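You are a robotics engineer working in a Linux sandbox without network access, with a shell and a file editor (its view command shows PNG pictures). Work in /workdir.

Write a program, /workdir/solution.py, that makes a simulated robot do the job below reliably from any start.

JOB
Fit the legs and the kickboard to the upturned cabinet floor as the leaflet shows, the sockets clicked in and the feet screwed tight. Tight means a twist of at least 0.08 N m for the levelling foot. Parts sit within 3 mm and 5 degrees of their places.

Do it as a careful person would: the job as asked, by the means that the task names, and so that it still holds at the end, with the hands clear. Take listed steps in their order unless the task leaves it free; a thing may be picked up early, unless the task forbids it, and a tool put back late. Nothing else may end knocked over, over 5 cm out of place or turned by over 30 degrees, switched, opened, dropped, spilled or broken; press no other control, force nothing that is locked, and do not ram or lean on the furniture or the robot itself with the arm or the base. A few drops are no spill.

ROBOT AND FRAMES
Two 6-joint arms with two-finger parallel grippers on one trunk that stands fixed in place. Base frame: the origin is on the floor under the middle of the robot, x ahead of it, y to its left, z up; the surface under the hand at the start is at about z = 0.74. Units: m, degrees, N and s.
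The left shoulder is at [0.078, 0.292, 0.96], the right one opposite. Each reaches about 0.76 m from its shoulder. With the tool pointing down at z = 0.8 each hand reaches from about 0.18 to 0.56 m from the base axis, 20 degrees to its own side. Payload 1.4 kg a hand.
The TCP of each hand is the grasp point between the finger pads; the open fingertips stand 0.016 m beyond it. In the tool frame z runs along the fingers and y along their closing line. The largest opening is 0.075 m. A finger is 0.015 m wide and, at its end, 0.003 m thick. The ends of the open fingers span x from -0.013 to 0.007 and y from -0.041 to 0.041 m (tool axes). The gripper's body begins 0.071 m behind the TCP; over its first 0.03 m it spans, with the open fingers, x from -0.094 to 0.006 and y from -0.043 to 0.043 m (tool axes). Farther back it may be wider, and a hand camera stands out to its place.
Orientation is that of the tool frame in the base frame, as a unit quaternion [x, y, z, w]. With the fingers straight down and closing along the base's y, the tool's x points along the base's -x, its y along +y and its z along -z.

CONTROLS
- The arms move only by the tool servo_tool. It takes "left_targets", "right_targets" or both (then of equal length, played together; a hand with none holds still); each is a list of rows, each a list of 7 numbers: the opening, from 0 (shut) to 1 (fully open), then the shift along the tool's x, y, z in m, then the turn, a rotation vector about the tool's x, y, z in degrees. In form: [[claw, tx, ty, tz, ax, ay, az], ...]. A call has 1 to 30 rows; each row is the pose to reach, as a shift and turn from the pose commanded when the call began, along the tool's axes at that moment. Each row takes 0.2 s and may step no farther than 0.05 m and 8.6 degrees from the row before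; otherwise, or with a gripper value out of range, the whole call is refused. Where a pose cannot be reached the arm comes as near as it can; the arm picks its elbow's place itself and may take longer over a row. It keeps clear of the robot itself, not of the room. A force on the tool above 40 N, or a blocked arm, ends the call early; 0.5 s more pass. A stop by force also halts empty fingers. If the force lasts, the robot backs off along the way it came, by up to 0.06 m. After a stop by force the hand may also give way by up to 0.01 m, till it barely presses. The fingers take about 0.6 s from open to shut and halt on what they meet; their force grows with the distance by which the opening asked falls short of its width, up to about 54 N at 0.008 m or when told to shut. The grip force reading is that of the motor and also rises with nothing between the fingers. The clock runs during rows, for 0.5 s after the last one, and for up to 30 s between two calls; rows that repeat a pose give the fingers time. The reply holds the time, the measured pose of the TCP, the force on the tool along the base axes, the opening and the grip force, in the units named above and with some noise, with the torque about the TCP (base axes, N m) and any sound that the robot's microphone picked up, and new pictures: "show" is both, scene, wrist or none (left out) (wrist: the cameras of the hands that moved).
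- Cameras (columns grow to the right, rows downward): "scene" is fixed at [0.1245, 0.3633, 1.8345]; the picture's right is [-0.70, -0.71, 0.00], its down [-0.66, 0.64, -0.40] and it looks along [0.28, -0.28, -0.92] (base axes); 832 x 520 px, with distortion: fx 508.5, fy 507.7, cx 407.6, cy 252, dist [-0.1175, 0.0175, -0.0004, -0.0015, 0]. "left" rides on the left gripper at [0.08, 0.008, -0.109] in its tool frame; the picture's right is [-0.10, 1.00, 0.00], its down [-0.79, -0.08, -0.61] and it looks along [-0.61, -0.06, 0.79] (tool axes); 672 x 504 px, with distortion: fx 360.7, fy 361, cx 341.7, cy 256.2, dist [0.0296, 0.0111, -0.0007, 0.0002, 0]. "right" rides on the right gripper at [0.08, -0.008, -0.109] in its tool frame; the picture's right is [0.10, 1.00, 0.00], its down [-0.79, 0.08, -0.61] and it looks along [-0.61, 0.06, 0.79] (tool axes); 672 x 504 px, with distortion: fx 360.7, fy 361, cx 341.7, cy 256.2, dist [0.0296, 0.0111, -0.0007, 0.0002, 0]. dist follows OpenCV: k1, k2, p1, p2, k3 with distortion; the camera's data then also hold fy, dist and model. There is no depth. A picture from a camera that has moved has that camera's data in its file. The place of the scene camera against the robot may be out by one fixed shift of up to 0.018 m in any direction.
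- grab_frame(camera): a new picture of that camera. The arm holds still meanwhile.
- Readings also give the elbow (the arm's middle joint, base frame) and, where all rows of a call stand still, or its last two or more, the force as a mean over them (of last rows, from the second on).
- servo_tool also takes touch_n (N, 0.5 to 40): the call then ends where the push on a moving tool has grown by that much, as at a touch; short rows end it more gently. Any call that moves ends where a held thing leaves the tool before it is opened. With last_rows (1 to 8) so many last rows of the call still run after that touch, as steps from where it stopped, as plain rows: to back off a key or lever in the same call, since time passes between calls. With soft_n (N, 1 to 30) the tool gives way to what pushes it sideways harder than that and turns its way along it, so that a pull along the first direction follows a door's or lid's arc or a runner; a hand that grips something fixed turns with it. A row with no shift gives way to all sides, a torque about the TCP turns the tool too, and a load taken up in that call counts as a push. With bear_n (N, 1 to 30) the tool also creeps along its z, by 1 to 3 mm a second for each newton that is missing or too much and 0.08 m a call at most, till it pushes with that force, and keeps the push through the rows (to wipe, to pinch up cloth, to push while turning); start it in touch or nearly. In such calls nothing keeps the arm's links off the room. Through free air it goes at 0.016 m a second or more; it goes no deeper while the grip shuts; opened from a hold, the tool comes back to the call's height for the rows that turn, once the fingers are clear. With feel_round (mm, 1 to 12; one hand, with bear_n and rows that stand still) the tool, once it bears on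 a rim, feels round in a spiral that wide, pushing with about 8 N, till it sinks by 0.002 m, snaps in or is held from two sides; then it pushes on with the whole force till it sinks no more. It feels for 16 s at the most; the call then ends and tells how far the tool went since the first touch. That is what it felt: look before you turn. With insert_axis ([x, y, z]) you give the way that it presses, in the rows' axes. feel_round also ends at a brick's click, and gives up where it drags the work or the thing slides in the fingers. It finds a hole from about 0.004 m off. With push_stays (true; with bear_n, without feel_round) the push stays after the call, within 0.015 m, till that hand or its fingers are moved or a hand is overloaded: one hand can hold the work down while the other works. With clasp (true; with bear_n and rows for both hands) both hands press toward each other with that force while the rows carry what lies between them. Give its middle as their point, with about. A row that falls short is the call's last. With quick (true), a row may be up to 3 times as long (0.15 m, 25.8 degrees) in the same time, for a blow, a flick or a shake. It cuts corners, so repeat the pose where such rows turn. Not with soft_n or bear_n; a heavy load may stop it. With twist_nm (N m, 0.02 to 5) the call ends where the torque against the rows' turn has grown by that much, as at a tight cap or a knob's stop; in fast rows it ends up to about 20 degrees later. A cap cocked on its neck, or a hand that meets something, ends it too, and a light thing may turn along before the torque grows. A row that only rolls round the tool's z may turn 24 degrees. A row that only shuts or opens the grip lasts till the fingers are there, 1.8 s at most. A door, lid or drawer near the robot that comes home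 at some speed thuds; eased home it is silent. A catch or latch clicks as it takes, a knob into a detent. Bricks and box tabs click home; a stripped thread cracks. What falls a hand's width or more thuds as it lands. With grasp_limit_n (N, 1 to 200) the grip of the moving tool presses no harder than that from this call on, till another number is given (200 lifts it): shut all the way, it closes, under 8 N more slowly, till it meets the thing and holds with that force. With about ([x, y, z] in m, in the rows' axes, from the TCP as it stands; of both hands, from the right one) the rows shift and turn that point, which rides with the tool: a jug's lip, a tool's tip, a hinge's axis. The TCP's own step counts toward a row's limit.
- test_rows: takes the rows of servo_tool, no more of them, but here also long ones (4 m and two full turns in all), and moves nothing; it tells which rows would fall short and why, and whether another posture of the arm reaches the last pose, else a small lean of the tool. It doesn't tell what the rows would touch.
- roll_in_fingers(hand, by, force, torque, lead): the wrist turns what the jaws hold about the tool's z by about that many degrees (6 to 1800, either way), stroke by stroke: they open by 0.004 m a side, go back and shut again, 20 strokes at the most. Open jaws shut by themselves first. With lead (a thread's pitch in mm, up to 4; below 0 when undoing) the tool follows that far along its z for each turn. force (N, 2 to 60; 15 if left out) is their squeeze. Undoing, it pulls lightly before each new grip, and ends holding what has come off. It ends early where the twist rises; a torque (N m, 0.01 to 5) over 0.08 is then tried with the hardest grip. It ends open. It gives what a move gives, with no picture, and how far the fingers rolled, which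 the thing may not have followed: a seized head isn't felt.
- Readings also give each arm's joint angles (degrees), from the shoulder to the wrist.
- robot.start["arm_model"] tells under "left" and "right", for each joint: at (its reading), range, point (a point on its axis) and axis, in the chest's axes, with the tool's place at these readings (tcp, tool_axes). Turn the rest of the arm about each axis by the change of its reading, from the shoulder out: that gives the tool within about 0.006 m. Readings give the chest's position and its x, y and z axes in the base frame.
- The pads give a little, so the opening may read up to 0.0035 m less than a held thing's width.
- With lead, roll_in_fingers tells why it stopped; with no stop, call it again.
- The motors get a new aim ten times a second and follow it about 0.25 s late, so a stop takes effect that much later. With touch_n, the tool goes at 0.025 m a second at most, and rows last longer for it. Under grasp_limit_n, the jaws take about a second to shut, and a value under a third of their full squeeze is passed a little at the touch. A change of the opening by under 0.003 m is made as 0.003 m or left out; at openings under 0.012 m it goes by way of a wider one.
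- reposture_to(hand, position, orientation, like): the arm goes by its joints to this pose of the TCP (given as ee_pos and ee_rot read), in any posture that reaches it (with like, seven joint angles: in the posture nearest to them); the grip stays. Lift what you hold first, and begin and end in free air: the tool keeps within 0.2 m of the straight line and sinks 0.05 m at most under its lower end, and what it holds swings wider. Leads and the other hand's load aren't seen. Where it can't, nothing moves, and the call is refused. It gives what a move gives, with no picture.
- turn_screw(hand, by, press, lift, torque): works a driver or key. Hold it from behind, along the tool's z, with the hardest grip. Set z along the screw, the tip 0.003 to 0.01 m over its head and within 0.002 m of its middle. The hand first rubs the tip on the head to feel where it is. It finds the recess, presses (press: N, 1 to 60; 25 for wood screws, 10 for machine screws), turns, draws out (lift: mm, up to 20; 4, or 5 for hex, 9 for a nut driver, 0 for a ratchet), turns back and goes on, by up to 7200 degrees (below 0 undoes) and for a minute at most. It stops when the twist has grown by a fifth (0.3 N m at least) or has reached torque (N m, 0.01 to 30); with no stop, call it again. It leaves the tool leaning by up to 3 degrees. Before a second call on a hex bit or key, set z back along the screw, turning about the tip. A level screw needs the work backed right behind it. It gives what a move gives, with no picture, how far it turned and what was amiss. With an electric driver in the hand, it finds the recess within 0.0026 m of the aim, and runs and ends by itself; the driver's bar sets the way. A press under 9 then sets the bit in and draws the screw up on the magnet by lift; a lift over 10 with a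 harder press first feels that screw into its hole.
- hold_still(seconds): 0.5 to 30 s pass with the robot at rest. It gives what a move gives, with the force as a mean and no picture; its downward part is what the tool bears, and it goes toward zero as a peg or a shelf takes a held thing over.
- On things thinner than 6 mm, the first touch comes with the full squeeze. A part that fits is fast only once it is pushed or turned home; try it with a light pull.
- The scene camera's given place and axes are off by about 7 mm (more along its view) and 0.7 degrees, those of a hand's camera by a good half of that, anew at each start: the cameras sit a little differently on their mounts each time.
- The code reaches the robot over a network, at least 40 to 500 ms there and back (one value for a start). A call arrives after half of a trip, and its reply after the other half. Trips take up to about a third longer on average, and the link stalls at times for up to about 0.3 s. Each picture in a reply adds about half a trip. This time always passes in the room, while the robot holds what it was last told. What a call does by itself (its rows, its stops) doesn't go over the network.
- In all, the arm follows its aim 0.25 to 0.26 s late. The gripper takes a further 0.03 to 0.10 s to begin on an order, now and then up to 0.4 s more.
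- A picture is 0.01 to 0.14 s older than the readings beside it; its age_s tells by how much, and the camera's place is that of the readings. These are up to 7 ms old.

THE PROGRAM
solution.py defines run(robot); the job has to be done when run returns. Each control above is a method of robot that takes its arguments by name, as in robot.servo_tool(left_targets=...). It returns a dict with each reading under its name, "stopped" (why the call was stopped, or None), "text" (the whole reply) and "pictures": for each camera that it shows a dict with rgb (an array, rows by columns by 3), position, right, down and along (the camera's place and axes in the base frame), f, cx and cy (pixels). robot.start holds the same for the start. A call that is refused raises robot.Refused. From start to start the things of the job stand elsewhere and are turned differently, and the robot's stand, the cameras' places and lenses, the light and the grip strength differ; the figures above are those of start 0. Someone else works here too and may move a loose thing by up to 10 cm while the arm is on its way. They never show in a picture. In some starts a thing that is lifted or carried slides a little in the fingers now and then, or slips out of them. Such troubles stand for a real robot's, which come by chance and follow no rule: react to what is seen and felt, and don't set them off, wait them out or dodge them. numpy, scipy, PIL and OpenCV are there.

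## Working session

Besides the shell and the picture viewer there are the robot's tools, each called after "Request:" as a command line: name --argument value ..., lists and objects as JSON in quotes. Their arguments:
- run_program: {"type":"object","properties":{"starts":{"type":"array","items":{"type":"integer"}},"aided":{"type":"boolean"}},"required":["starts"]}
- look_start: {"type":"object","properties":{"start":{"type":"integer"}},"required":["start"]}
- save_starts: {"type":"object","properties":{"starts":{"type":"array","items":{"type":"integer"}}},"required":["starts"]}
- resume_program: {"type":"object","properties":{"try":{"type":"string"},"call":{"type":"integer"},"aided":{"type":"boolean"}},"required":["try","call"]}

Start 0 reads:
clock: 0.0
left_ee_pos: [0.2819, 0.1777, 0.9972]
left_ee_rot: [0.003, 1.0, -0.01, 0.002]
left_wrist_force: [-1.1, -0.7, -0.2]
left_wrist_torque: [-0.03, -0.02, 0.01]
left_opening: 0.075
left_grasp_force: 0.0
left_joint angles: [24.1, 3.9, 0.0, 96.6, 78.8, 89.0, 23.8]
left_elbow: [0.095, 0.284, 1.2231]
right_ee_pos: [0.3165, -0.1027, 0.9564]
right_ee_rot: [-0.008, 1.0, 0.003, 0.003]
right_wrist_force: [-0.2, -0.1, 0.6]
right_wrist_torque: [0.01, 0.0, 0.03]
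right_opening: 0.075
right_grasp_force: 0.0
right_joint angles: [33.3, 19.0, 0.0, 87.6, 72.9, 89.8, 32.4]
right_elbow: [0.148, -0.2421, 1.2102]
chest position: [0.0, 0.0, 0.9599]
chest axes: [[1.0, -0.0004, 0.0], [0.0004, 1.0, 0.0], [0.0, 0.0, 1.0]]
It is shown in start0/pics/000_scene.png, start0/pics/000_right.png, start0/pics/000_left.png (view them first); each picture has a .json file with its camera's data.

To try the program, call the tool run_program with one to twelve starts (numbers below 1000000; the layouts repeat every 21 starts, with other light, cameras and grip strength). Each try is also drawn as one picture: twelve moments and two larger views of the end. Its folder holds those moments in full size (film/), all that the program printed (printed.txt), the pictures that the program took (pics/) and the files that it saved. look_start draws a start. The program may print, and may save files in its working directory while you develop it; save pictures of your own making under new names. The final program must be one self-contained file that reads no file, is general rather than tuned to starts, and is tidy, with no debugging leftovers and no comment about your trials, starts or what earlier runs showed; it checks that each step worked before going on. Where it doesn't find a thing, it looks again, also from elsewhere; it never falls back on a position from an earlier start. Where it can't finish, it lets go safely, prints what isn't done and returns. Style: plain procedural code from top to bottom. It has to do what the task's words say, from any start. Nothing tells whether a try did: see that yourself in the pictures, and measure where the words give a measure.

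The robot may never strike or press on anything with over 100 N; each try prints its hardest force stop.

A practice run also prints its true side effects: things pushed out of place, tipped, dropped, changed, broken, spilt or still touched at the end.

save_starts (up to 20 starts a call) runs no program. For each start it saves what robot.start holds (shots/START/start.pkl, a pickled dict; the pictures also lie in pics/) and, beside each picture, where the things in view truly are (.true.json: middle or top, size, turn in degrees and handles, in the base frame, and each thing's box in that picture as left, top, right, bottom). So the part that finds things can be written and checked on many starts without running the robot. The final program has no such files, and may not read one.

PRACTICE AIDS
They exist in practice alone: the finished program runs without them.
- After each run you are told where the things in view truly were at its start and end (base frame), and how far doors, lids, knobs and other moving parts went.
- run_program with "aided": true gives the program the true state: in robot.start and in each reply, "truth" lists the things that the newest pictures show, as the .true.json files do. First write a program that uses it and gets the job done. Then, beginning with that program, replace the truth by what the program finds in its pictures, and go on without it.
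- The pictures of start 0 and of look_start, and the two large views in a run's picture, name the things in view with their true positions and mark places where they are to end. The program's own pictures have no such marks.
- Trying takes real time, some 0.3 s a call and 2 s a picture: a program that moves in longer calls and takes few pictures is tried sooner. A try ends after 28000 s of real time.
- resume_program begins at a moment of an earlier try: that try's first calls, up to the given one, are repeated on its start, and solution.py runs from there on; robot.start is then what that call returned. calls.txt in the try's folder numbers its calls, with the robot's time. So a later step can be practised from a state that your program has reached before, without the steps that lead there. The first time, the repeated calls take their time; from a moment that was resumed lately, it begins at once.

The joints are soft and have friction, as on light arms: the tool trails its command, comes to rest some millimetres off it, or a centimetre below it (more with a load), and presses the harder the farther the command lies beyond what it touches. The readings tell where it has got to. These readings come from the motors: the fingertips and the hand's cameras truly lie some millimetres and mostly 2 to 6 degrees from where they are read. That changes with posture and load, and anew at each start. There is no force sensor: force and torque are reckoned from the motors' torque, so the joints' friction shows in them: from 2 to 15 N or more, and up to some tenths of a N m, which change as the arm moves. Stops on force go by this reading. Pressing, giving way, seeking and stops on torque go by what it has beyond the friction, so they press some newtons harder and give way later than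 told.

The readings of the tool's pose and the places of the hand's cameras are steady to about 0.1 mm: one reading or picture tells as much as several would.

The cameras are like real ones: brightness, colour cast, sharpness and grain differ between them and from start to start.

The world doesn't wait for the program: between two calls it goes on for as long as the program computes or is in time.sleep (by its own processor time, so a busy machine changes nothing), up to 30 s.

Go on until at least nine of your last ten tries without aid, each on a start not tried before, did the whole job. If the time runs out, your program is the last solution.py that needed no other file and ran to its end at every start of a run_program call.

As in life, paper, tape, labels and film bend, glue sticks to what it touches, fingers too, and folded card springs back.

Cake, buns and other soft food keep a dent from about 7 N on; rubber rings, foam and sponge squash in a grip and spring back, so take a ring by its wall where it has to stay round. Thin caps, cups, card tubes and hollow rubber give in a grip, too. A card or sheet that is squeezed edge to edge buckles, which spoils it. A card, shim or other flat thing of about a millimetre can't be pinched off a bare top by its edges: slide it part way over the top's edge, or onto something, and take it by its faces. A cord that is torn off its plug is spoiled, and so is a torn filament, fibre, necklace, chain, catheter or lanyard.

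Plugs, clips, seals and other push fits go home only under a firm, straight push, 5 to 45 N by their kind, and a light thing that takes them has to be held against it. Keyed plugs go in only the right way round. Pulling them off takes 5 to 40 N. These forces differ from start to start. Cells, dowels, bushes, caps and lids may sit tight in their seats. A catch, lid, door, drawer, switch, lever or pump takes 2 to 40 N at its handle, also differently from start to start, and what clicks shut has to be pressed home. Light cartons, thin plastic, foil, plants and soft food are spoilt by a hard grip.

```bash
cd /workdir; ls -laR . | head -60; cat start0/pics/*.json; nproc; free -g; python3 -V; pip list 2>/dev/null
```

```text
.:
total 16
drwxr-xr-x  4 agent agent 4096 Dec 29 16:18 .
drwxr-xr-x 22 root  root  4096 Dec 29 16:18 ..
drwxr-xr-x  2 agent agent 4096 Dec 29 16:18 pics
drwxr-xr-x  3 agent agent 4096 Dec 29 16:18 start0

./pics:
total 8
drwxr-xr-x 2 agent agent 4096 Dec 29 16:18 .
drwxr-xr-x 4 agent agent 4096 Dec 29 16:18 ..

./start0:
total 12
drwxr-xr-x 3 agent agent 4096 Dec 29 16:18 .
drwxr-xr-x 4 agent agent 4096 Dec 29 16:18 ..
drwxr-xr-x 2 agent agent 4096 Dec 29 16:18 pics

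./start0/pics:
total 1408
drwxr-xr-x 2 agent agent   4096 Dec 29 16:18 .
drwxr-xr-x 3 agent agent   4096 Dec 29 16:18 ..
-rw-r--r-- 1 agent agent    277 Jan  1  1970 000_left.json
-rw-r--r-- 1 agent agent 412061 Jan  1  1970 000_left.png
-rw-r--r-- 1 agent agent    277 Jan  1  1970 000_right.json
-rw-r--r-- 1 agent agent 354917 Jan  1  1970 000_right.png
-rw-r--r-- 1 agent agent    276 Jan  1  1970 000_scene.json
-rw-r--r-- 1 agent agent 650798 Jan  1  1970 000_scene.png
{"position": [0.2016, 0.1877, 1.1057], "right": [0.1029, 0.9945, -0.0194], "down": [0.7848, -0.0692, 0.6158], "along": [0.611, -0.0786, -0.7877], "f": 360.7, "cx": 341.7, "cy": 256.2, "fy": 361.0, "dist": [0.0296, 0.0111, -0.0007, 0.0002, 0], "model": "radial", "age_s": 0.032}{"position": [0.2359, -0.1122, 1.0656], "right": [-0.1122, 0.9937, 0.0082], "down": [0.7823, 0.0832, 0.6173], "along": [0.6127, 0.0757, -0.7867], "f": 360.7, "cx": 341.7, "cy": 256.2, "fy": 361.0, "dist": [0.0296, 0.0111, -0.0007, 0.0002, 0], "model": "radial", "age_s": 0.033}{"position": [0.1245, 0.3633, 1.8345], "right": [-0.7, -0.7141, 0.0], "down": [-0.6551, 0.6421, -0.3982], "along": [0.2844, -0.2787, -0.9173], "f": 508.5, "cx": 407.6, "cy": 252.0, "fy": 507.7, "dist": [-0.1175, 0.0175, -0.0004, -0.0015, 0], "model": "radial", "age_s": 0.071}2
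               total        used        free      shared  buff/cache   available
Mem:               3           0           3           0           0           3
Swap:              0           0           0
Python 3.13.15
```

View /workdir/start0/pics/000_scene.png

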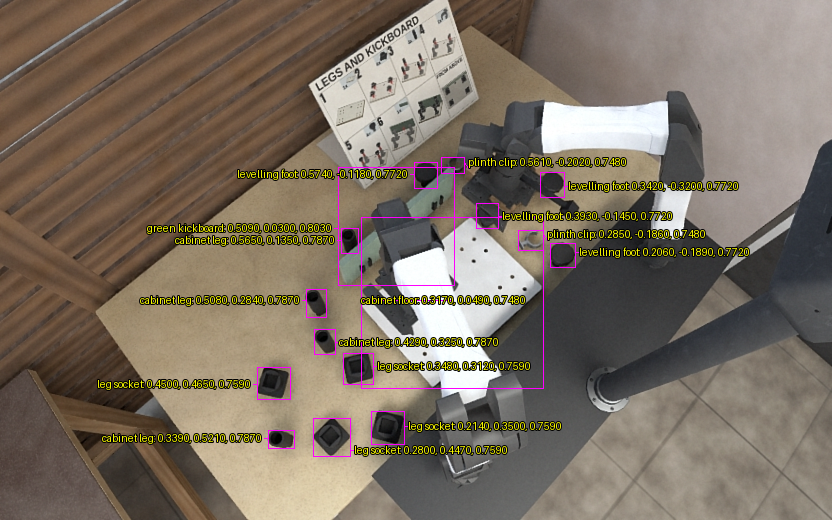

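View /workdir/start0/pics/000_right.png

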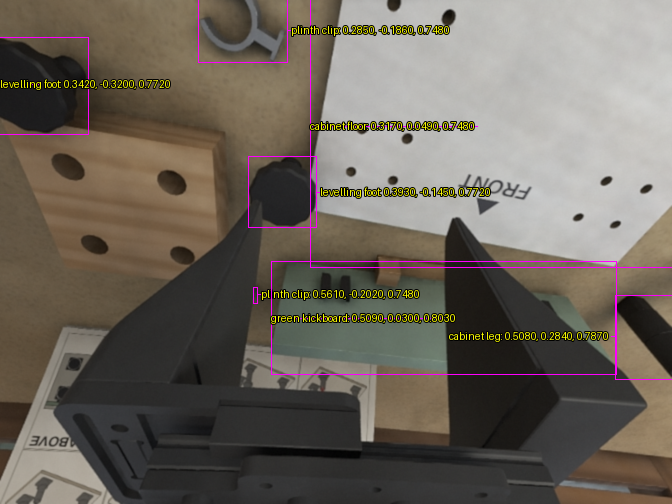

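View /workdir/start0/pics/000_left.png

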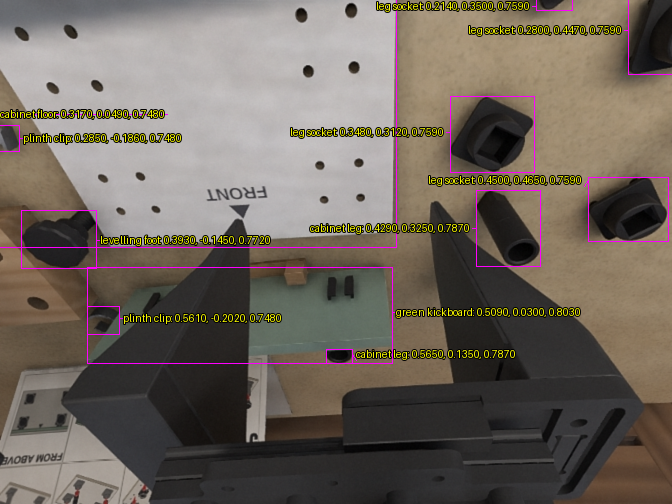

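Request:
save_starts --starts '[0,1,2,3,4,5,6,7,8,9,10,11,12,13,14,15,16,17,18,19]'

```text
shots/0: start.pkl, pics/000_scene.true.json, pics/000_right.true.json, pics/000_left.true.json
shots/1: start.pkl, pics/000_scene.true.json, pics/000_right.true.json, pics/000_left.true.json
shots/2: start.pkl, pics/000_scene.true.json, pics/000_right.true.json, pics/000_left.true.json
shots/3: start.pkl, pics/000_scene.true.json, pics/000_right.true.json, pics/000_left.true.json
shots/4: start.pkl, pics/000_scene.true.json, pics/000_right.true.json, pics/000_left.true.json
shots/5: start.pkl, pics/000_scene.true.json, pics/000_right.true.json, pics/000_left.true.json
shots/6: start.pkl, pics/000_scene.true.json, pics/000_right.true.json, pics/000_left.true.json
shots/7: start.pkl, pics/000_scene.true.json, pics/000_right.true.json, pics/000_left.true.json
shots/8: start.pkl, pics/000_scene.true.json, pics/000_right.true.json, pics/000_left.true.json
shots/9: start.pkl, pics/000_scene.true.json, pics/000_right.true.json, pics/000_left.true.json
shots/10: start.pkl, pics/000_scene.true.json, pics/000_right.true.json, pics/000_left.true.json
shots/11: start.pkl, pics/000_scene.true.json, pics/000_right.true.json, pics/000_left.true.json
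shots/12: start.pkl, pics/000_scene.true.json, pics/000_right.true.json, pics/000_left.true.json
shots/13: start.pkl, pics/000_scene.true.json, pics/000_right.true.json, pics/000_left.true.json
shots/14: start.pkl, pics/000_scene.true.json, pics/000_right.true.json, pics/000_left.true.json
shots/15: start.pkl, pics/000_scene.true.json, pics/000_right.true.json, pics/000_left.true.json
shots/16: start.pkl, pics/000_scene.true.json, pics/000_right.true.json, pics/000_left.true.json
shots/17: start.pkl, pics/000_scene.true.json, pics/000_right.true.json, pics/000_left.true.json
shots/18: start.pkl, pics/000_scene.true.json, pics/000_right.true.json, pics/000_left.true.json
shots/19: start.pkl, pics/000_scene.true.json, pics/000_right.true.json, pics/000_left.true.json
```

Request:
look_start --start 1

```text
clock: 0.0
left_ee_pos: [0.2319, 0.4904, 1.0094]
left_ee_rot: [-0.007, 1.0, 0.013, 0.0]
left_wrist_force: [1.1, -0.2, -0.9]
left_wrist_torque: [0.03, 0.01, 0.02]
left_opening: 0.0749
left_grasp_force: 0.1
left_joint angles: [-40.9, 2.9, 0.0, 95.0, 81.2, 91.2, -40.1]
left_elbow: [0.0851, 0.3221, 1.224]
right_ee_pos: [0.2812, -0.4298, 0.9527]
right_ee_rot: [0.008, 1.0, -0.004, -0.017]
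right_wrist_force: [-0.2, 0.4, -0.3]
right_wrist_torque: [-0.01, 0.03, -0.01]
right_opening: 0.0749
right_grasp_force: 0.0
right_joint angles: [-25.4, 6.8, 0.0, 104.0, 70.7, 91.3, -24.6]
right_elbow: [0.1059, -0.3221, 1.2221]
chest position: [-0.0002, 0.0, 0.9598]
chest axes: [[1.0, -0.0004, 0.0], [0.0004, 1.0, 0.0], [0.0, 0.0, 1.0]]
pictures: runs/002_start1/pics/000_scene.png, runs/002_start1/pics/000_right.png, runs/002_start1/pics/000_left.png
```

```bash
cd /workdir; cat shots/0/pics/000_scene.true.json; echo; python3 -c "
import pickle
d=pickle.load(open('shots/0/start.pkl','rb'))
for k,v in d.items():
    if k=='pictures':
        for c,p in v.items(): print(c,{kk:(vv if kk!='rgb' else vv.shape) for kk,vv in p.items()})
    else: print(k,repr(v))
"; python3 -c "import numpy,scipy,cv2,PIL;print(numpy.__version__,scipy.__version__,cv2.__version__,PIL.__version__)"; python3 -c "import matplotlib"; python3 -c "import torch"; python3 -c "import sklearn"; which gcc g++ cc
```

```text
{"time_s": 0.0, "things": [{"name": "cabinet floor", "centre": [0.317, 0.049, 0.748], "size": [0.34, 0.24, 0.016], "yaw": -93.0, "tilt": 0, "foot_top_z": [0.74, 0.756], "box": [361, 217, 543, 388]}, {"name": "cabinet leg", "centre": [0.508, 0.284, 0.787], "size": [0.032, 0.032, 0.095], "yaw": 170.0, "tilt": 0, "foot_top_z": [0.74, 0.835], "box": [306, 289, 326, 317]}, {"name": "cabinet leg", "centre": [0.565, 0.135, 0.787], "size": [0.032, 0.032, 0.095], "yaw": 162.0, "tilt": 0, "foot_top_z": [0.74, 0.835], "box": [341, 228, 358, 253]}, {"name": "cabinet leg", "centre": [0.429, 0.325, 0.787], "size": [0.032, 0.032, 0.095], "yaw": -28.0, "tilt": 0, "foot_top_z": [0.74, 0.835], "box": [314, 329, 335, 354]}, {"name": "cabinet leg", "centre": [0.339, 0.521, 0.787], "size": [0.032, 0.032, 0.095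], "yaw": -50.0, "tilt": 0, "foot_top_z": [0.74, 0.835], "box": [268, 430, 294, 448]}, {"name": "plinth clip", "centre": [0.285, -0.186, 0.748], "size": [0.04, 0.055, 0.016], "yaw": -20.0, "tilt": 0, "foot_top_z": [0.74, 0.756], "box": [518, 230, 543, 250]}, {"name": "plinth clip", "centre": [0.561, -0.202, 0.748], "size": [0.04, 0.055, 0.016], "yaw": -12.0, "tilt": 0, "foot_top_z": [0.74, 0.756], "box": [441, 157, 464, 173]}, {"name": "green kickboard", "centre": [0.509, 0.03, 0.803], "size": [0.34, 0.025, 0.115], "yaw": -90.0, "tilt": 0, "foot_top_z": [0.746, 0.861], "box": [338, 167, 454, 285]}, {"name": "leg socket", "centre": [0.214, 0.35, 0.759], "size": [0.058, 0.058, 0.038], "yaw": 32.0, "tilt": 0, "foot_top_z": [0.74, 0.778], "box": [371, 411, 404, 444]}, {"name": "levelling foot", "centre": [0.574, -0.118, 0.772], "size": [0.054, 0.054, 0.064], "yaw": 23.0, "tilt": 0, "foot_top_z": [0.74, 0.804], "box": [414, 162, 437, 188]}, {"name": "leg socket", "centre": [0.28, 0.447, 0.759], "size": [0.058, 0.058, 0.038], "yaw": 91.0, "tilt": 0, "foot_top_z": [0.74, 0.778], "box": [313, 418, 350, 456]}, {"name": "levelling foot", "centre": [0.342, -0.32, 0.772], "size": [0.054, 0.054, 0.064], "yaw": -163.0, "tilt": 0, "foot_top_z": [0.74, 0.804], "box": [540, 172, 564, 197]}, {"name": "leg socket", "centre": [0.348, 0.312, 0.759], "size": [0.058, 0.058, 0.038], "yaw": 150.0, "tilt": 0, "foot_top_z": [0.74, 0.778], "box": [343, 353, 373, 384]}, {"name": "levelling foot", "centre": [0.206, -0.189, 0.772], "size": [0.054, 0.054, 0.064], "yaw": 159.0, "tilt": 0, "foot_top_z": [0.74, 0.804], "box": [550, 243, 575, 267]}, {"name": "leg socket", "centre": [0.45, 0.465, 0.759], "size": [0.058, 0.058, 0.038], "yaw": 35.0, "tilt": 0, "foot_top_z": [0.74, 0.778], "box": [257, 367, 290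, 399]}, {"name": "levelling foot", "centre": [0.393, -0.145, 0.772], "size": [0.054, 0.054, 0.064], "yaw": -37.0, "tilt": 0, "foot_top_z": [0.74, 0.804], "box": [476, 203, 498, 228]}]}
stopped None
text 'clock: 0.0\nleft_ee_pos: [0.2819, 0.1777, 0.9972]\nleft_ee_rot: [0.003, 1.0, -0.01, 0.002]\nleft_wrist_force: [-1.1, -0.7, -0.2]\nleft_wrist_torque: [-0.03, -0.02, 0.01]\nleft_opening: 0.075\nleft_grasp_force: 0.0\nleft_joint angles: [24.1, 3.9, 0.0, 96.6, 78.8, 89.0, 23.8]\nleft_elbow: [0.095, 0.284, 1.2231]\nright_ee_pos: [0.3165, -0.1027, 0.9564]\nright_ee_rot: [-0.008, 1.0, 0.003, 0.003]\nright_wrist_force: [-0.2, -0.1, 0.6]\nright_wrist_torque: [0.01, 0.0, 0.03]\nright_opening: 0.075\nright_grasp_force: 0.0\nright_joint angles: [33.3, 19.0, 0.0, 87.6, 72.9, 89.8, 32.4]\nright_elbow: [0.148, -0.2421, 1.2102]\nchest position: [0.0, 0.0, 0.9599]\nchest axes: [[1.0, -0.0004, 0.0], [0.0004, 1.0, 0.0], [0.0, 0.0, 1.0]]'
clock 0.0
left_ee_pos [0.2819, 0.1777, 0.9972]
left_ee_rot [0.003, 1.0, -0.01, 0.002]
left_wrist_force [-1.1, -0.7, -0.2]
left_wrist_torque [-0.03, -0.02, 0.01]
left_opening 0.075
left_grasp_force 0.0
left_joint angles [24.1, 3.9, 0.0, 96.6, 78.8, 89.0, 23.8]
left_elbow [0.095, 0.284, 1.2231]
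right_ee_pos [0.3165, -0.1027, 0.9564]
right_ee_rot [-0.008, 1.0, 0.003, 0.003]
right_wrist_force [-0.2, -0.1, 0.6]
right_wrist_torque [0.01, 0.0, 0.03]
right_opening 0.075
right_grasp_force 0.0
right_joint angles [33.3, 19.0, 0.0, 87.6, 72.9, 89.8, 32.4]
right_elbow [0.148, -0.2421, 1.2102]
chest position [0.0, 0.0, 0.9599]
chest axes [[1.0, -0.0004, 0.0], [0.0004, 1.0, 0.0], [0.0, 0.0, 1.0]]
scene {'position': array([0.1245, 0.3633, 1.8345]), 'right': array([-0.7   , -0.7141,  0.    ]), 'down': array([-0.6551,  0.6421, -0.3982]), 'along': array([ 0.2844, -0.2787, -0.9173]), 'f': 508.5, 'cx': 407.6, 'cy': 252.0, 'fy': 507.7, 'dist': array([-0.1175,  0.0175, -0.0004, -0.0015,  0.    ]), 'model': 'radial', 'age_s': 0.071, 'rgb': (520, 832, 3)}
right {'position': array([ 0.2359, -0.1122,  1.0656]), 'right': array([-0.1122,  0.9937,  0.0082]), 'down': array([0.7823, 0.0832, 0.6173]), 'along': array([ 0.6127,  0.0757, -0.7867]), 'f': 360.7, 'cx': 341.7, 'cy': 256.2, 'fy': 361.0, 'dist': array([ 0.0296,  0.0111, -0.0007,  0.0002,  0.    ]), 'model': 'radial', 'age_s': 0.033, 'rgb': (504, 672, 3)}
left {'position': array([0.2016, 0.1877, 1.1057]), 'right': array([ 0.1029,  0.9945, -0.0194]), 'down': array([ 0.7848, -0.0692,  0.6158]), 'along': array([ 0.611 , -0.0786, -0.7877]), 'f': 360.7, 'cx': 341.7, 'cy': 256.2, 'fy': 361.0, 'dist': array([ 0.0296,  0.0111, -0.0007,  0.0002,  0.    ]), 'model': 'radial', 'age_s': 0.032, 'rgb': (504, 672, 3)}
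arm_model {'left': {'at': [24.12, 3.93, 0.0, 96.6, 78.83, 88.97, 23.82], 'range': [[-148.0, 173.0], [-88.0, 118.0], [0.0, 0.0], [2.0, 175.0], [-88.0, 88.0], [2.0, 178.0], [-118.0, 118.0]], 'point': [[0.06, 0.3, -0.0409], [0.0782, 0.2918, 0.0], [0.0782, 0.2918, 0.0], [0.0948, 0.2844, 0.2634], [0.3246, 0.1815, 0.2776], [0.3614, 0.1651, 0.2041], [0.3255, 0.1805, 0.1683]], 'axis': [[0.0, 0.0, -1.0], [0.4086, 0.9127, 0.0], [0.0, 0.0, 0.0], [0.4086, 0.9127, 0.0], [0.4086, 0.9127, 0.0], [0.9127, -0.4086, 0.0112], [-0.0028, 0.021, 0.9998]], 'slides': [False, False, False, False, False, False, False], 'tcp': [0.2819, 0.1779, 0.0372], 'tool_axes': [[-1.0, 0.0053, -0.0029], [0.0054, 0.9998, -0.021], [0.0028, -0.021, -0.9998]]}, 'right': {'at': [33.28, 18.99, 0.0, 87.62, 72.89, 89.81, 32.4], 'range': [[-148.0, 173.0], [-88.0, 118.0], [0.0, 0.0], [2.0, 175.0], [-88.0, 88.0], [2.0, 178.0], [-118.0, 118.0]], 'point': [[0.06, -0.3, -0.0409], [0.0767, -0.289, 0.0], [0.0767, -0.289, 0.0], [0.1485, -0.2419, 0.2496], [0.3592, -0.1036, 0.2371], [0.3927, -0.0816, 0.1634], [0.3599, -0.103, 0.1278]], 'axis': [[0.0, 0.0, 1.0], [-0.5487, 0.836, 0.0], [0.0, 0.0, 0.0], [-0.5487, 0.836, 0.0], [-0.5487, 0.836, 0.0], [-0.836, -0.5487, -0.0088], [0.0055, 0.0076, -1.0]], 'slides': [False, False, False, False, False, False, False], 'tcp': [0.3166, -0.1027, -0.0035], 'tool_axes': [[-0.9999, -0.0153, -0.0056], [-0.0153, 0.9999, 0.0076], [0.0055, 0.0076, -1.0]]}}
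2.3.5 1.16.1 4.12.0 12.3.0Traceback (most recent call last):
  File "<string>", line 1, in <module>
    import matplotlib
ModuleNotFoundError: No module named 'matplotlib'
Traceback (most recent call last):
  File "<string>", line 1, in <module>
    import torch
ModuleNotFoundError: No module named 'torch'
Traceback (most recent call last):
  File "<string>", line 1, in <module>
    import sklearn
ModuleNotFoundError: No module named 'sklearn'
which: no gcc in (/usr/local/sbin:/usr/local/bin:/usr/sbin:/usr/bin:/sbin:/bin)
which: no g++ in (/usr/local/sbin:/usr/local/bin:/usr/sbin:/usr/bin:/sbin:/bin)
which: no cc in (/usr/local/sbin:/usr/local/bin:/usr/sbin:/usr/bin:/sbin:/bin)
```

View /workdir/runs/002_start1/pics/000_scene.png

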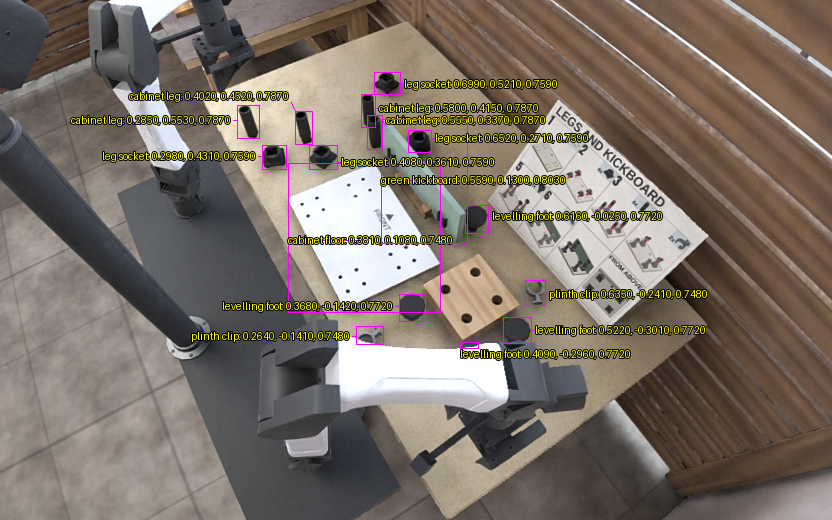

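```bash
cd /workdir; mkdir -p tmp; cat > lib_dev.py <<'E'
import pickle, json, numpy as np, cv2
def load(s): return pickle.load(open(f'/workdir/shots/{s}/start.pkl','rb'))
def truth(s,c='scene'): return json.load(open(f'/workdir/shots/{s}/pics/000_{c}.true.json'))['things']
def save(n,im): cv2.imwrite(f'/workdir/tmp/{n}.png',im[...,::-1] if im.ndim==3 else im)
def grid(ims,w):
    ims=list(ims)
    while len(ims)%w: ims.append(np.zeros_like(ims[0]))
    return np.vstack([np.hstack(ims[i:i+w]) for i in range(0,len(ims),w)])
E
python3 -c "
from lib_dev import *
for k in range(0,20,6):
    save(f'sc{k}',grid([load(s)['pictures']['scene']['rgb'] for s in range(k,min(20,k+6))],2))
for s in range(20):
    d=load(s); p=d['pictures']['scene']
    print(s,p['position'],p['along'],p['f'],d['left_ee_pos'],d['right_ee_pos'],d['left_joint angles'])
    for t in sorted(truth(s),key=lambda t:t['name']):
        if t['name'] not in ('cabinet leg','leg socket','levelling foot','plinth clip'): print('    ',t['name'],t['centre'],t['size'],t['yaw'])
    import collections
    print('    ',collections.Counter((t['name'],tuple(t['size'])) for t in truth(s)))
"
```

```text
0 [0.1245 0.3633 1.8345] [ 0.2844 -0.2787 -0.9173] 508.5 [0.2819, 0.1777, 0.9972] [0.3165, -0.1027, 0.9564] [24.1, 3.9, 0.0, 96.6, 78.8, 89.0, 23.8]
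     cabinet floor [0.317, 0.049, 0.748] [0.34, 0.24, 0.016] -93.0
     green kickboard [0.509, 0.03, 0.803] [0.34, 0.025, 0.115] -90.0
     Counter({('cabinet leg', (0.032, 0.032, 0.095)): 4, ('leg socket', (0.058, 0.058, 0.038)): 4, ('levelling foot', (0.054, 0.054, 0.064)): 4, ('plinth clip', (0.04, 0.055, 0.016)): 2, ('cabinet floor', (0.34, 0.24, 0.016)): 1, ('green kickboard', (0.34, 0.025, 0.115)): 1})
1 [ 0.1388 -0.488   1.7154] [ 0.2812  0.4529 -0.846 ] 495.7 [0.2319, 0.4904, 1.0094] [0.2812, -0.4298, 0.9527] [-40.9, 2.9, 0.0, 95.0, 81.2, 91.2, -40.1]
     cabinet floor [0.381, 0.108, 0.748] [0.34, 0.24, 0.016] -94.0
     green kickboard [0.559, 0.13, 0.803] [0.34, 0.025, 0.115] -90.0
     Counter({('cabinet leg', (0.032, 0.032, 0.095)): 4, ('leg socket', (0.058, 0.058, 0.038)): 4, ('levelling foot', (0.054, 0.054, 0.064)): 4, ('plinth clip', (0.04, 0.055, 0.016)): 2, ('cabinet floor', (0.34, 0.24, 0.016)): 1, ('green kickboard', (0.34, 0.025, 0.115)): 1})
2 [ 0.2598 -0.6982  1.4039] [ 0.2459  0.7535 -0.6098] 497.4 [0.288, 0.5656, 0.9584] [0.3203, -0.098, 0.9558] [-44.1, 22.7, 0.0, 82.1, 73.7, 90.9, -43.2]
     cabinet floor [0.419, 0.135, 0.748] [0.34, 0.24, 0.016] -83.0
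     green kickboard [0.609, 0.13, 0.803] [0.34, 0.025, 0.115] -90.0
     Counter({('cabinet leg', (0.032, 0.032, 0.095)): 4, ('leg socket', (0.058, 0.058, 0.038)): 4, ('levelling foot', (0.054, 0.054, 0.064)): 4, ('plinth clip', (0.04, 0.055, 0.016)): 2, ('cabinet floor', (0.34, 0.24, 0.016)): 1, ('green kickboard', (0.34, 0.025, 0.115)): 1})
3 [ 0.2194 -0.501   1.7079] [ 0.3221  0.4822 -0.8147] 603.9 [0.334, 0.2119, 0.9559] [0.2772, -0.44, 1.0079] [15.5, 12.3, 0.0, 96.3, 70.8, 89.8, 14.7]
     cabinet floor [0.43, 0.08, 0.748] [0.34, 0.24, 0.016] -90.0
     green kickboard [0.609, 0.08, 0.803] [0.34, 0.025, 0.115] -90.0
     Counter({('cabinet leg', (0.032, 0.032, 0.095)): 4, ('leg socket', (0.058, 0.058, 0.038)): 4, ('levelling foot', (0.054, 0.054, 0.064)): 4, ('plinth clip', (0.04, 0.055, 0.016)): 2, ('cabinet floor', (0.34, 0.24, 0.016)): 1, ('green kickboard', (0.34, 0.025, 0.115)): 1})
4 [-0.0101 -0.6175  1.8985] [ 0.3934  0.4878 -0.7793] 651.2 [0.2586, 0.4679, 1.0075] [0.3168, -0.1054, 0.9585] [-35.2, 5.8, 0.0, 92.2, 82.5, 89.4, -34.3]
     cabinet floor [0.434, 0.091, 0.748] [0.34, 0.24, 0.016] 91.0
     green kickboard [0.609, 0.08, 0.803] [0.34, 0.025, 0.115] -90.0
     Counter({('cabinet leg', (0.032, 0.032, 0.095)): 4, ('leg socket', (0.058, 0.058, 0.038)): 4, ('levelling foot', (0.054, 0.054, 0.064)): 4, ('plinth clip', (0.04, 0.055, 0.016)): 2, ('cabinet floor', (0.34, 0.24, 0.016)): 1, ('green kickboard', (0.34, 0.025, 0.115)): 1})
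5 [ 0.3005 -0.7506  1.4643] [ 0.198   0.7129 -0.6727] 639.9 [0.3266, 0.228, 0.9558] [0.267, -0.0582, 0.9569] [13.5, 9.6, 0.0, 99.5, 70.0, 90.8, 13.0]
     cabinet floor [0.38, 0.08, 0.748] [0.34, 0.24, 0.016] -90.0
     green kickboard [0.559, 0.08, 0.803] [0.34, 0.025, 0.115] -90.0
     Counter({('cabinet leg', (0.032, 0.032, 0.095)): 4, ('leg socket', (0.058, 0.058, 0.038)): 4, ('levelling foot', (0.054, 0.054, 0.064)): 4, ('plinth clip', (0.04, 0.055, 0.016)): 2, ('cabinet floor', (0.34, 0.24, 0.016)): 1, ('green kickboard', (0.34, 0.025, 0.115)): 1})
6 [ 0.1908 -0.7651  1.8229] [ 0.2548  0.6003 -0.7581] 622.3 [0.2526, 0.4743, 0.9544] [0.3556, -0.1677, 0.9563] [-35.9, 6.5, 0.0, 103.8, 71.2, 91.1, -35.2]
     cabinet floor [0.425, 0.086, 0.748] [0.34, 0.24, 0.016] -82.0
     green kickboard [0.609, 0.13, 0.803] [0.34, 0.025, 0.115] -90.0
     Counter({('cabinet leg', (0.032, 0.032, 0.095)): 4, ('leg socket', (0.058, 0.058, 0.038)): 4, ('levelling foot', (0.054, 0.054, 0.064)): 4, ('plinth clip', (0.04, 0.055, 0.016)): 2, ('cabinet floor', (0.34, 0.24, 0.016)): 1, ('green kickboard', (0.34, 0.025, 0.115)): 1})
7 [0.3576 0.7169 1.5906] [ 0.071 -0.589 -0.805] 511.2 [0.2579, 0.4676, 1.0044] [0.3572, -0.1667, 0.9574] [-34.4, 5.1, 0.0, 93.9, 81.2, 90.7, -33.8]
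     cabinet floor [0.461, 0.073, 0.748] [0.34, 0.24, 0.016] -88.0
     green kickboard [0.659, 0.08, 0.803] [0.34, 0.025, 0.115] -90.0
     Counter({('cabinet leg', (0.032, 0.032, 0.095)): 4, ('leg socket', (0.058, 0.058, 0.038)): 4, ('levelling foot', (0.054, 0.054, 0.064)): 4, ('plinth clip', (0.04, 0.055, 0.016)): 2, ('cabinet floor', (0.34, 0.24, 0.016)): 1, ('green kickboard', (0.34, 0.025, 0.115)): 1})
8 [-0.0664 -0.6156  1.9145] [ 0.3965  0.4628 -0.7928] 622.5 [0.2959, 0.1507, 1.0061] [0.3572, -0.1745, 0.9561] [27.4, 9.2, 0.0, 88.7, 81.1, 88.7, 26.5]
     cabinet floor [0.345, 0.077, 0.748] [0.34, 0.24, 0.016] -88.0
     green kickboard [0.509, 0.08, 0.803] [0.34, 0.025, 0.115] -90.0
     Counter({('cabinet leg', (0.032, 0.032, 0.095)): 4, ('leg socket', (0.058, 0.058, 0.038)): 4, ('levelling foot', (0.054, 0.054, 0.064)): 4, ('plinth clip', (0.04, 0.055, 0.016)): 2, ('cabinet floor', (0.34, 0.24, 0.016)): 1, ('green kickboard', (0.34, 0.025, 0.115)): 1})
9 [ 0.3337 -0.6546  1.4337] [ 0.1308  0.7457 -0.6533] 511.5 [0.2555, 0.5898, 0.9571] [0.2709, -0.0105, 0.9577] [-50.1, 21.7, 0.0, 83.8, 73.0, 90.9, -49.5]
     cabinet floor [0.38, 0.18, 0.748] [0.34, 0.24, 0.016] -90.0
     green kickboard [0.559, 0.18, 0.803] [0.34, 0.025, 0.115] -90.0
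     Counter({('cabinet leg', (0.032, 0.032, 0.095)): 4, ('leg socket', (0.058, 0.058, 0.038)): 4, ('levelling foot', (0.054, 0.054, 0.064)): 4, ('plinth clip', (0.04, 0.055, 0.016)): 2, ('cabinet floor', (0.34, 0.24, 0.016)): 1, ('green kickboard', (0.34, 0.025, 0.115)): 1})
10 [ 0.2672 -0.463   1.6852] [ 0.1706  0.4715 -0.8652] 484.1 [0.2517, 0.4708, 1.0121] [0.3101, -0.1206, 0.9568] [-36.0, 4.9, 0.0, 92.2, 83.3, 90.1, -35.0]
     cabinet floor [0.385, 0.131, 0.748] [0.34, 0.24, 0.016] -94.0
     green kickboard [0.559, 0.13, 0.803] [0.34, 0.025, 0.115] -90.0
     Counter({('cabinet leg', (0.032, 0.032, 0.095)): 4, ('leg socket', (0.058, 0.058, 0.038)): 4, ('levelling foot', (0.054, 0.054, 0.064)): 4, ('plinth clip', (0.04, 0.055, 0.016)): 2, ('cabinet floor', (0.34, 0.24, 0.016)): 1, ('green kickboard', (0.34, 0.025, 0.115)): 1})
11 [ 0.194  -0.813   1.4678] [ 0.1841  0.7551 -0.6292] 550.1 [0.3505, 0.1882, 0.9566] [0.2555, -0.1055, 1.0139] [18.9, 17.3, 0.0, 89.7, 72.4, 90.9, 18.4]
     cabinet floor [0.339, -0.006, 0.748] [0.34, 0.24, 0.016] -88.0
     green kickboard [0.509, 0.03, 0.803] [0.34, 0.025, 0.115] -90.0
     Counter({('cabinet leg', (0.032, 0.032, 0.095)): 4, ('leg socket', (0.058, 0.058, 0.038)): 4, ('levelling foot', (0.054, 0.054, 0.064)): 4, ('plinth clip', (0.04, 0.055, 0.016)): 2, ('cabinet floor', (0.34, 0.24, 0.016)): 1, ('green kickboard', (0.34, 0.025, 0.115)): 1})
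12 [-0.2961  1.0979  2.0612] [ 0.4404 -0.5553 -0.7055] 653.4 [0.2826, 0.4254, 0.9539] [0.3275, -0.2194, 1.0005] [-25.5, 6.7, 0.0, 103.7, 71.2, 89.8, -24.7]
     cabinet floor [0.377, 0.032, 0.748] [0.34, 0.24, 0.016] -91.0
     green kickboard [0.559, 0.03, 0.803] [0.34, 0.025, 0.115] -90.0
     Counter({('cabinet leg', (0.032, 0.032, 0.095)): 4, ('leg socket', (0.058, 0.058, 0.038)): 4, ('levelling foot', (0.054, 0.054, 0.064)): 4, ('plinth clip', (0.04, 0.055, 0.016)): 2, ('cabinet floor', (0.34, 0.24, 0.016)): 1, ('green kickboard', (0.34, 0.025, 0.115)): 1})
13 [-0.2277 -0.6575  1.8224] [ 0.5195  0.4628 -0.7183] 653.4 [0.2586, 0.4706, 0.9555] [0.3013, -0.1423, 1.0029] [-34.7, 6.8, 0.0, 103.2, 71.2, 90.9, -34.0]
     cabinet floor [0.431, 0.104, 0.748] [0.34, 0.24, 0.016] -88.0
     green kickboard [0.609, 0.08, 0.803] [0.34, 0.025, 0.115] -90.0
     Counter({('cabinet leg', (0.032, 0.032, 0.095)): 4, ('leg socket', (0.058, 0.058, 0.038)): 4, ('levelling foot', (0.054, 0.054, 0.064)): 4, ('plinth clip', (0.04, 0.055, 0.016)): 2, ('cabinet floor', (0.34, 0.24, 0.016)): 1, ('green kickboard', (0.34, 0.025, 0.115)): 1})
14 [-0.3139 -0.7297  1.8204] [ 0.5509  0.4623 -0.6949] 653.4 [0.2739, 0.4433, 0.9533] [0.3373, -0.2065, 0.9556] [-28.6, 6.9, 0.0, 103.7, 71.0, 91.1, -27.7]
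     cabinet floor [0.364, -0.006, 0.748] [0.34, 0.24, 0.016] -91.0
     green kickboard [0.559, 0.03, 0.803] [0.34, 0.025, 0.115] -90.0
     Counter({('cabinet leg', (0.032, 0.032, 0.095)): 4, ('leg socket', (0.058, 0.058, 0.038)): 4, ('levelling foot', (0.054, 0.054, 0.064)): 4, ('plinth clip', (0.04, 0.055, 0.016)): 2, ('cabinet floor', (0.34, 0.24, 0.016)): 1, ('green kickboard', (0.34, 0.025, 0.115)): 1})
15 [ 0.1732 -0.5694  1.6996] [ 0.204   0.4524 -0.8682] 516.6 [0.3224, 0.0867, 0.9569] [0.3364, -0.207, 0.9569] [34.8, 21.7, 0.0, 83.7, 73.6, 89.7, 34.0]
     cabinet floor [0.38, -0.02, 0.748] [0.34, 0.24, 0.016] -90.0
     green kickboard [0.559, -0.02, 0.803] [0.34, 0.025, 0.115] -90.0
     Counter({('cabinet leg', (0.032, 0.032, 0.095)): 4, ('leg socket', (0.058, 0.058, 0.038)): 4, ('levelling foot', (0.054, 0.054, 0.064)): 4, ('plinth clip', (0.04, 0.055, 0.016)): 2, ('cabinet floor', (0.34, 0.24, 0.016)): 1, ('green kickboard', (0.34, 0.025, 0.115)): 1})
16 [0.2142 0.0877 1.8675] [ 0.1997 -0.0447 -0.9788] 522.7 [0.265, 0.455, 0.9542] [0.2946, -0.1572, 0.9918] [-32.0, 6.3, 0.0, 104.0, 71.1, 90.0, -31.1]
     cabinet floor [0.372, 0.029, 0.748] [0.34, 0.24, 0.016] -93.0
     green kickboard [0.559, 0.03, 0.803] [0.34, 0.025, 0.115] -90.0
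     Counter({('cabinet leg', (0.032, 0.032, 0.095)): 4, ('leg socket', (0.058, 0.058, 0.038)): 4, ('levelling foot', (0.054, 0.054, 0.064)): 4, ('plinth clip', (0.04, 0.055, 0.016)): 2, ('cabinet floor', (0.34, 0.24, 0.016)): 1, ('green kickboard', (0.34, 0.025, 0.115)): 1})
17 [ 0.3098 -0.7296  1.4848] [ 0.2151  0.6709 -0.7096] 468.3 [0.3534, 0.4849, 0.9565] [0.2951, -0.1536, 1.0169] [-28.4, 23.8, 0.0, 81.0, 73.8, 91.0, -27.6]
     cabinet floor [0.439, -0.021, 0.748] [0.34, 0.24, 0.016] -96.0
     green kickboard [0.609, -0.02, 0.803] [0.34, 0.025, 0.115] -90.0
     Counter({('cabinet leg', (0.032, 0.032, 0.095)): 4, ('leg socket', (0.058, 0.058, 0.038)): 4, ('levelling foot', (0.054, 0.054, 0.064)): 4, ('plinth clip', (0.04, 0.055, 0.016)): 2, ('cabinet floor', (0.34, 0.24, 0.016)): 1, ('green kickboard', (0.34, 0.025, 0.115)): 1})
18 [0.163  0.7919 1.5288] [ 0.3427 -0.5964 -0.7259] 539.1 [0.3478, 0.1906, 0.9563] [0.3205, -0.0875, 0.957] [18.5, 16.6, 0.0, 90.7, 72.1, 90.4, 18.0]
     cabinet floor [0.397, 0.132, 0.748] [0.34, 0.24, 0.016] -91.0
     green kickboard [0.559, 0.13, 0.803] [0.34, 0.025, 0.115] -90.0
     Counter({('cabinet leg', (0.032, 0.032, 0.095)): 4, ('leg socket', (0.058, 0.058, 0.038)): 4, ('levelling foot', (0.054, 0.054, 0.064)): 4, ('plinth clip', (0.04, 0.055, 0.016)): 2, ('cabinet floor', (0.34, 0.24, 0.016)): 1, ('green kickboard', (0.34, 0.025, 0.115)): 1})
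19 [-0.0131 -0.8249  1.9055] [ 0.3633  0.5326 -0.7644] 653.4 [0.2563, 0.4663, 0.9551] [0.3583, -0.1692, 0.957] [-34.4, 6.7, 0.0, 103.6, 71.9, 90.7, -33.7]
     cabinet floor [0.414, 0.028, 0.748] [0.34, 0.24, 0.016] -91.0
     green kickboard [0.609, 0.03, 0.803] [0.34, 0.025, 0.115] -90.0
     Counter({('cabinet leg', (0.032, 0.032, 0.095)): 4, ('leg socket', (0.058, 0.058, 0.038)): 4, ('levelling foot', (0.054, 0.054, 0.064)): 4, ('plinth clip', (0.04, 0.055, 0.016)): 2, ('cabinet floor', (0.34, 0.24, 0.016)): 1, ('green kickboard', (0.34, 0.025, 0.115)): 1})
```

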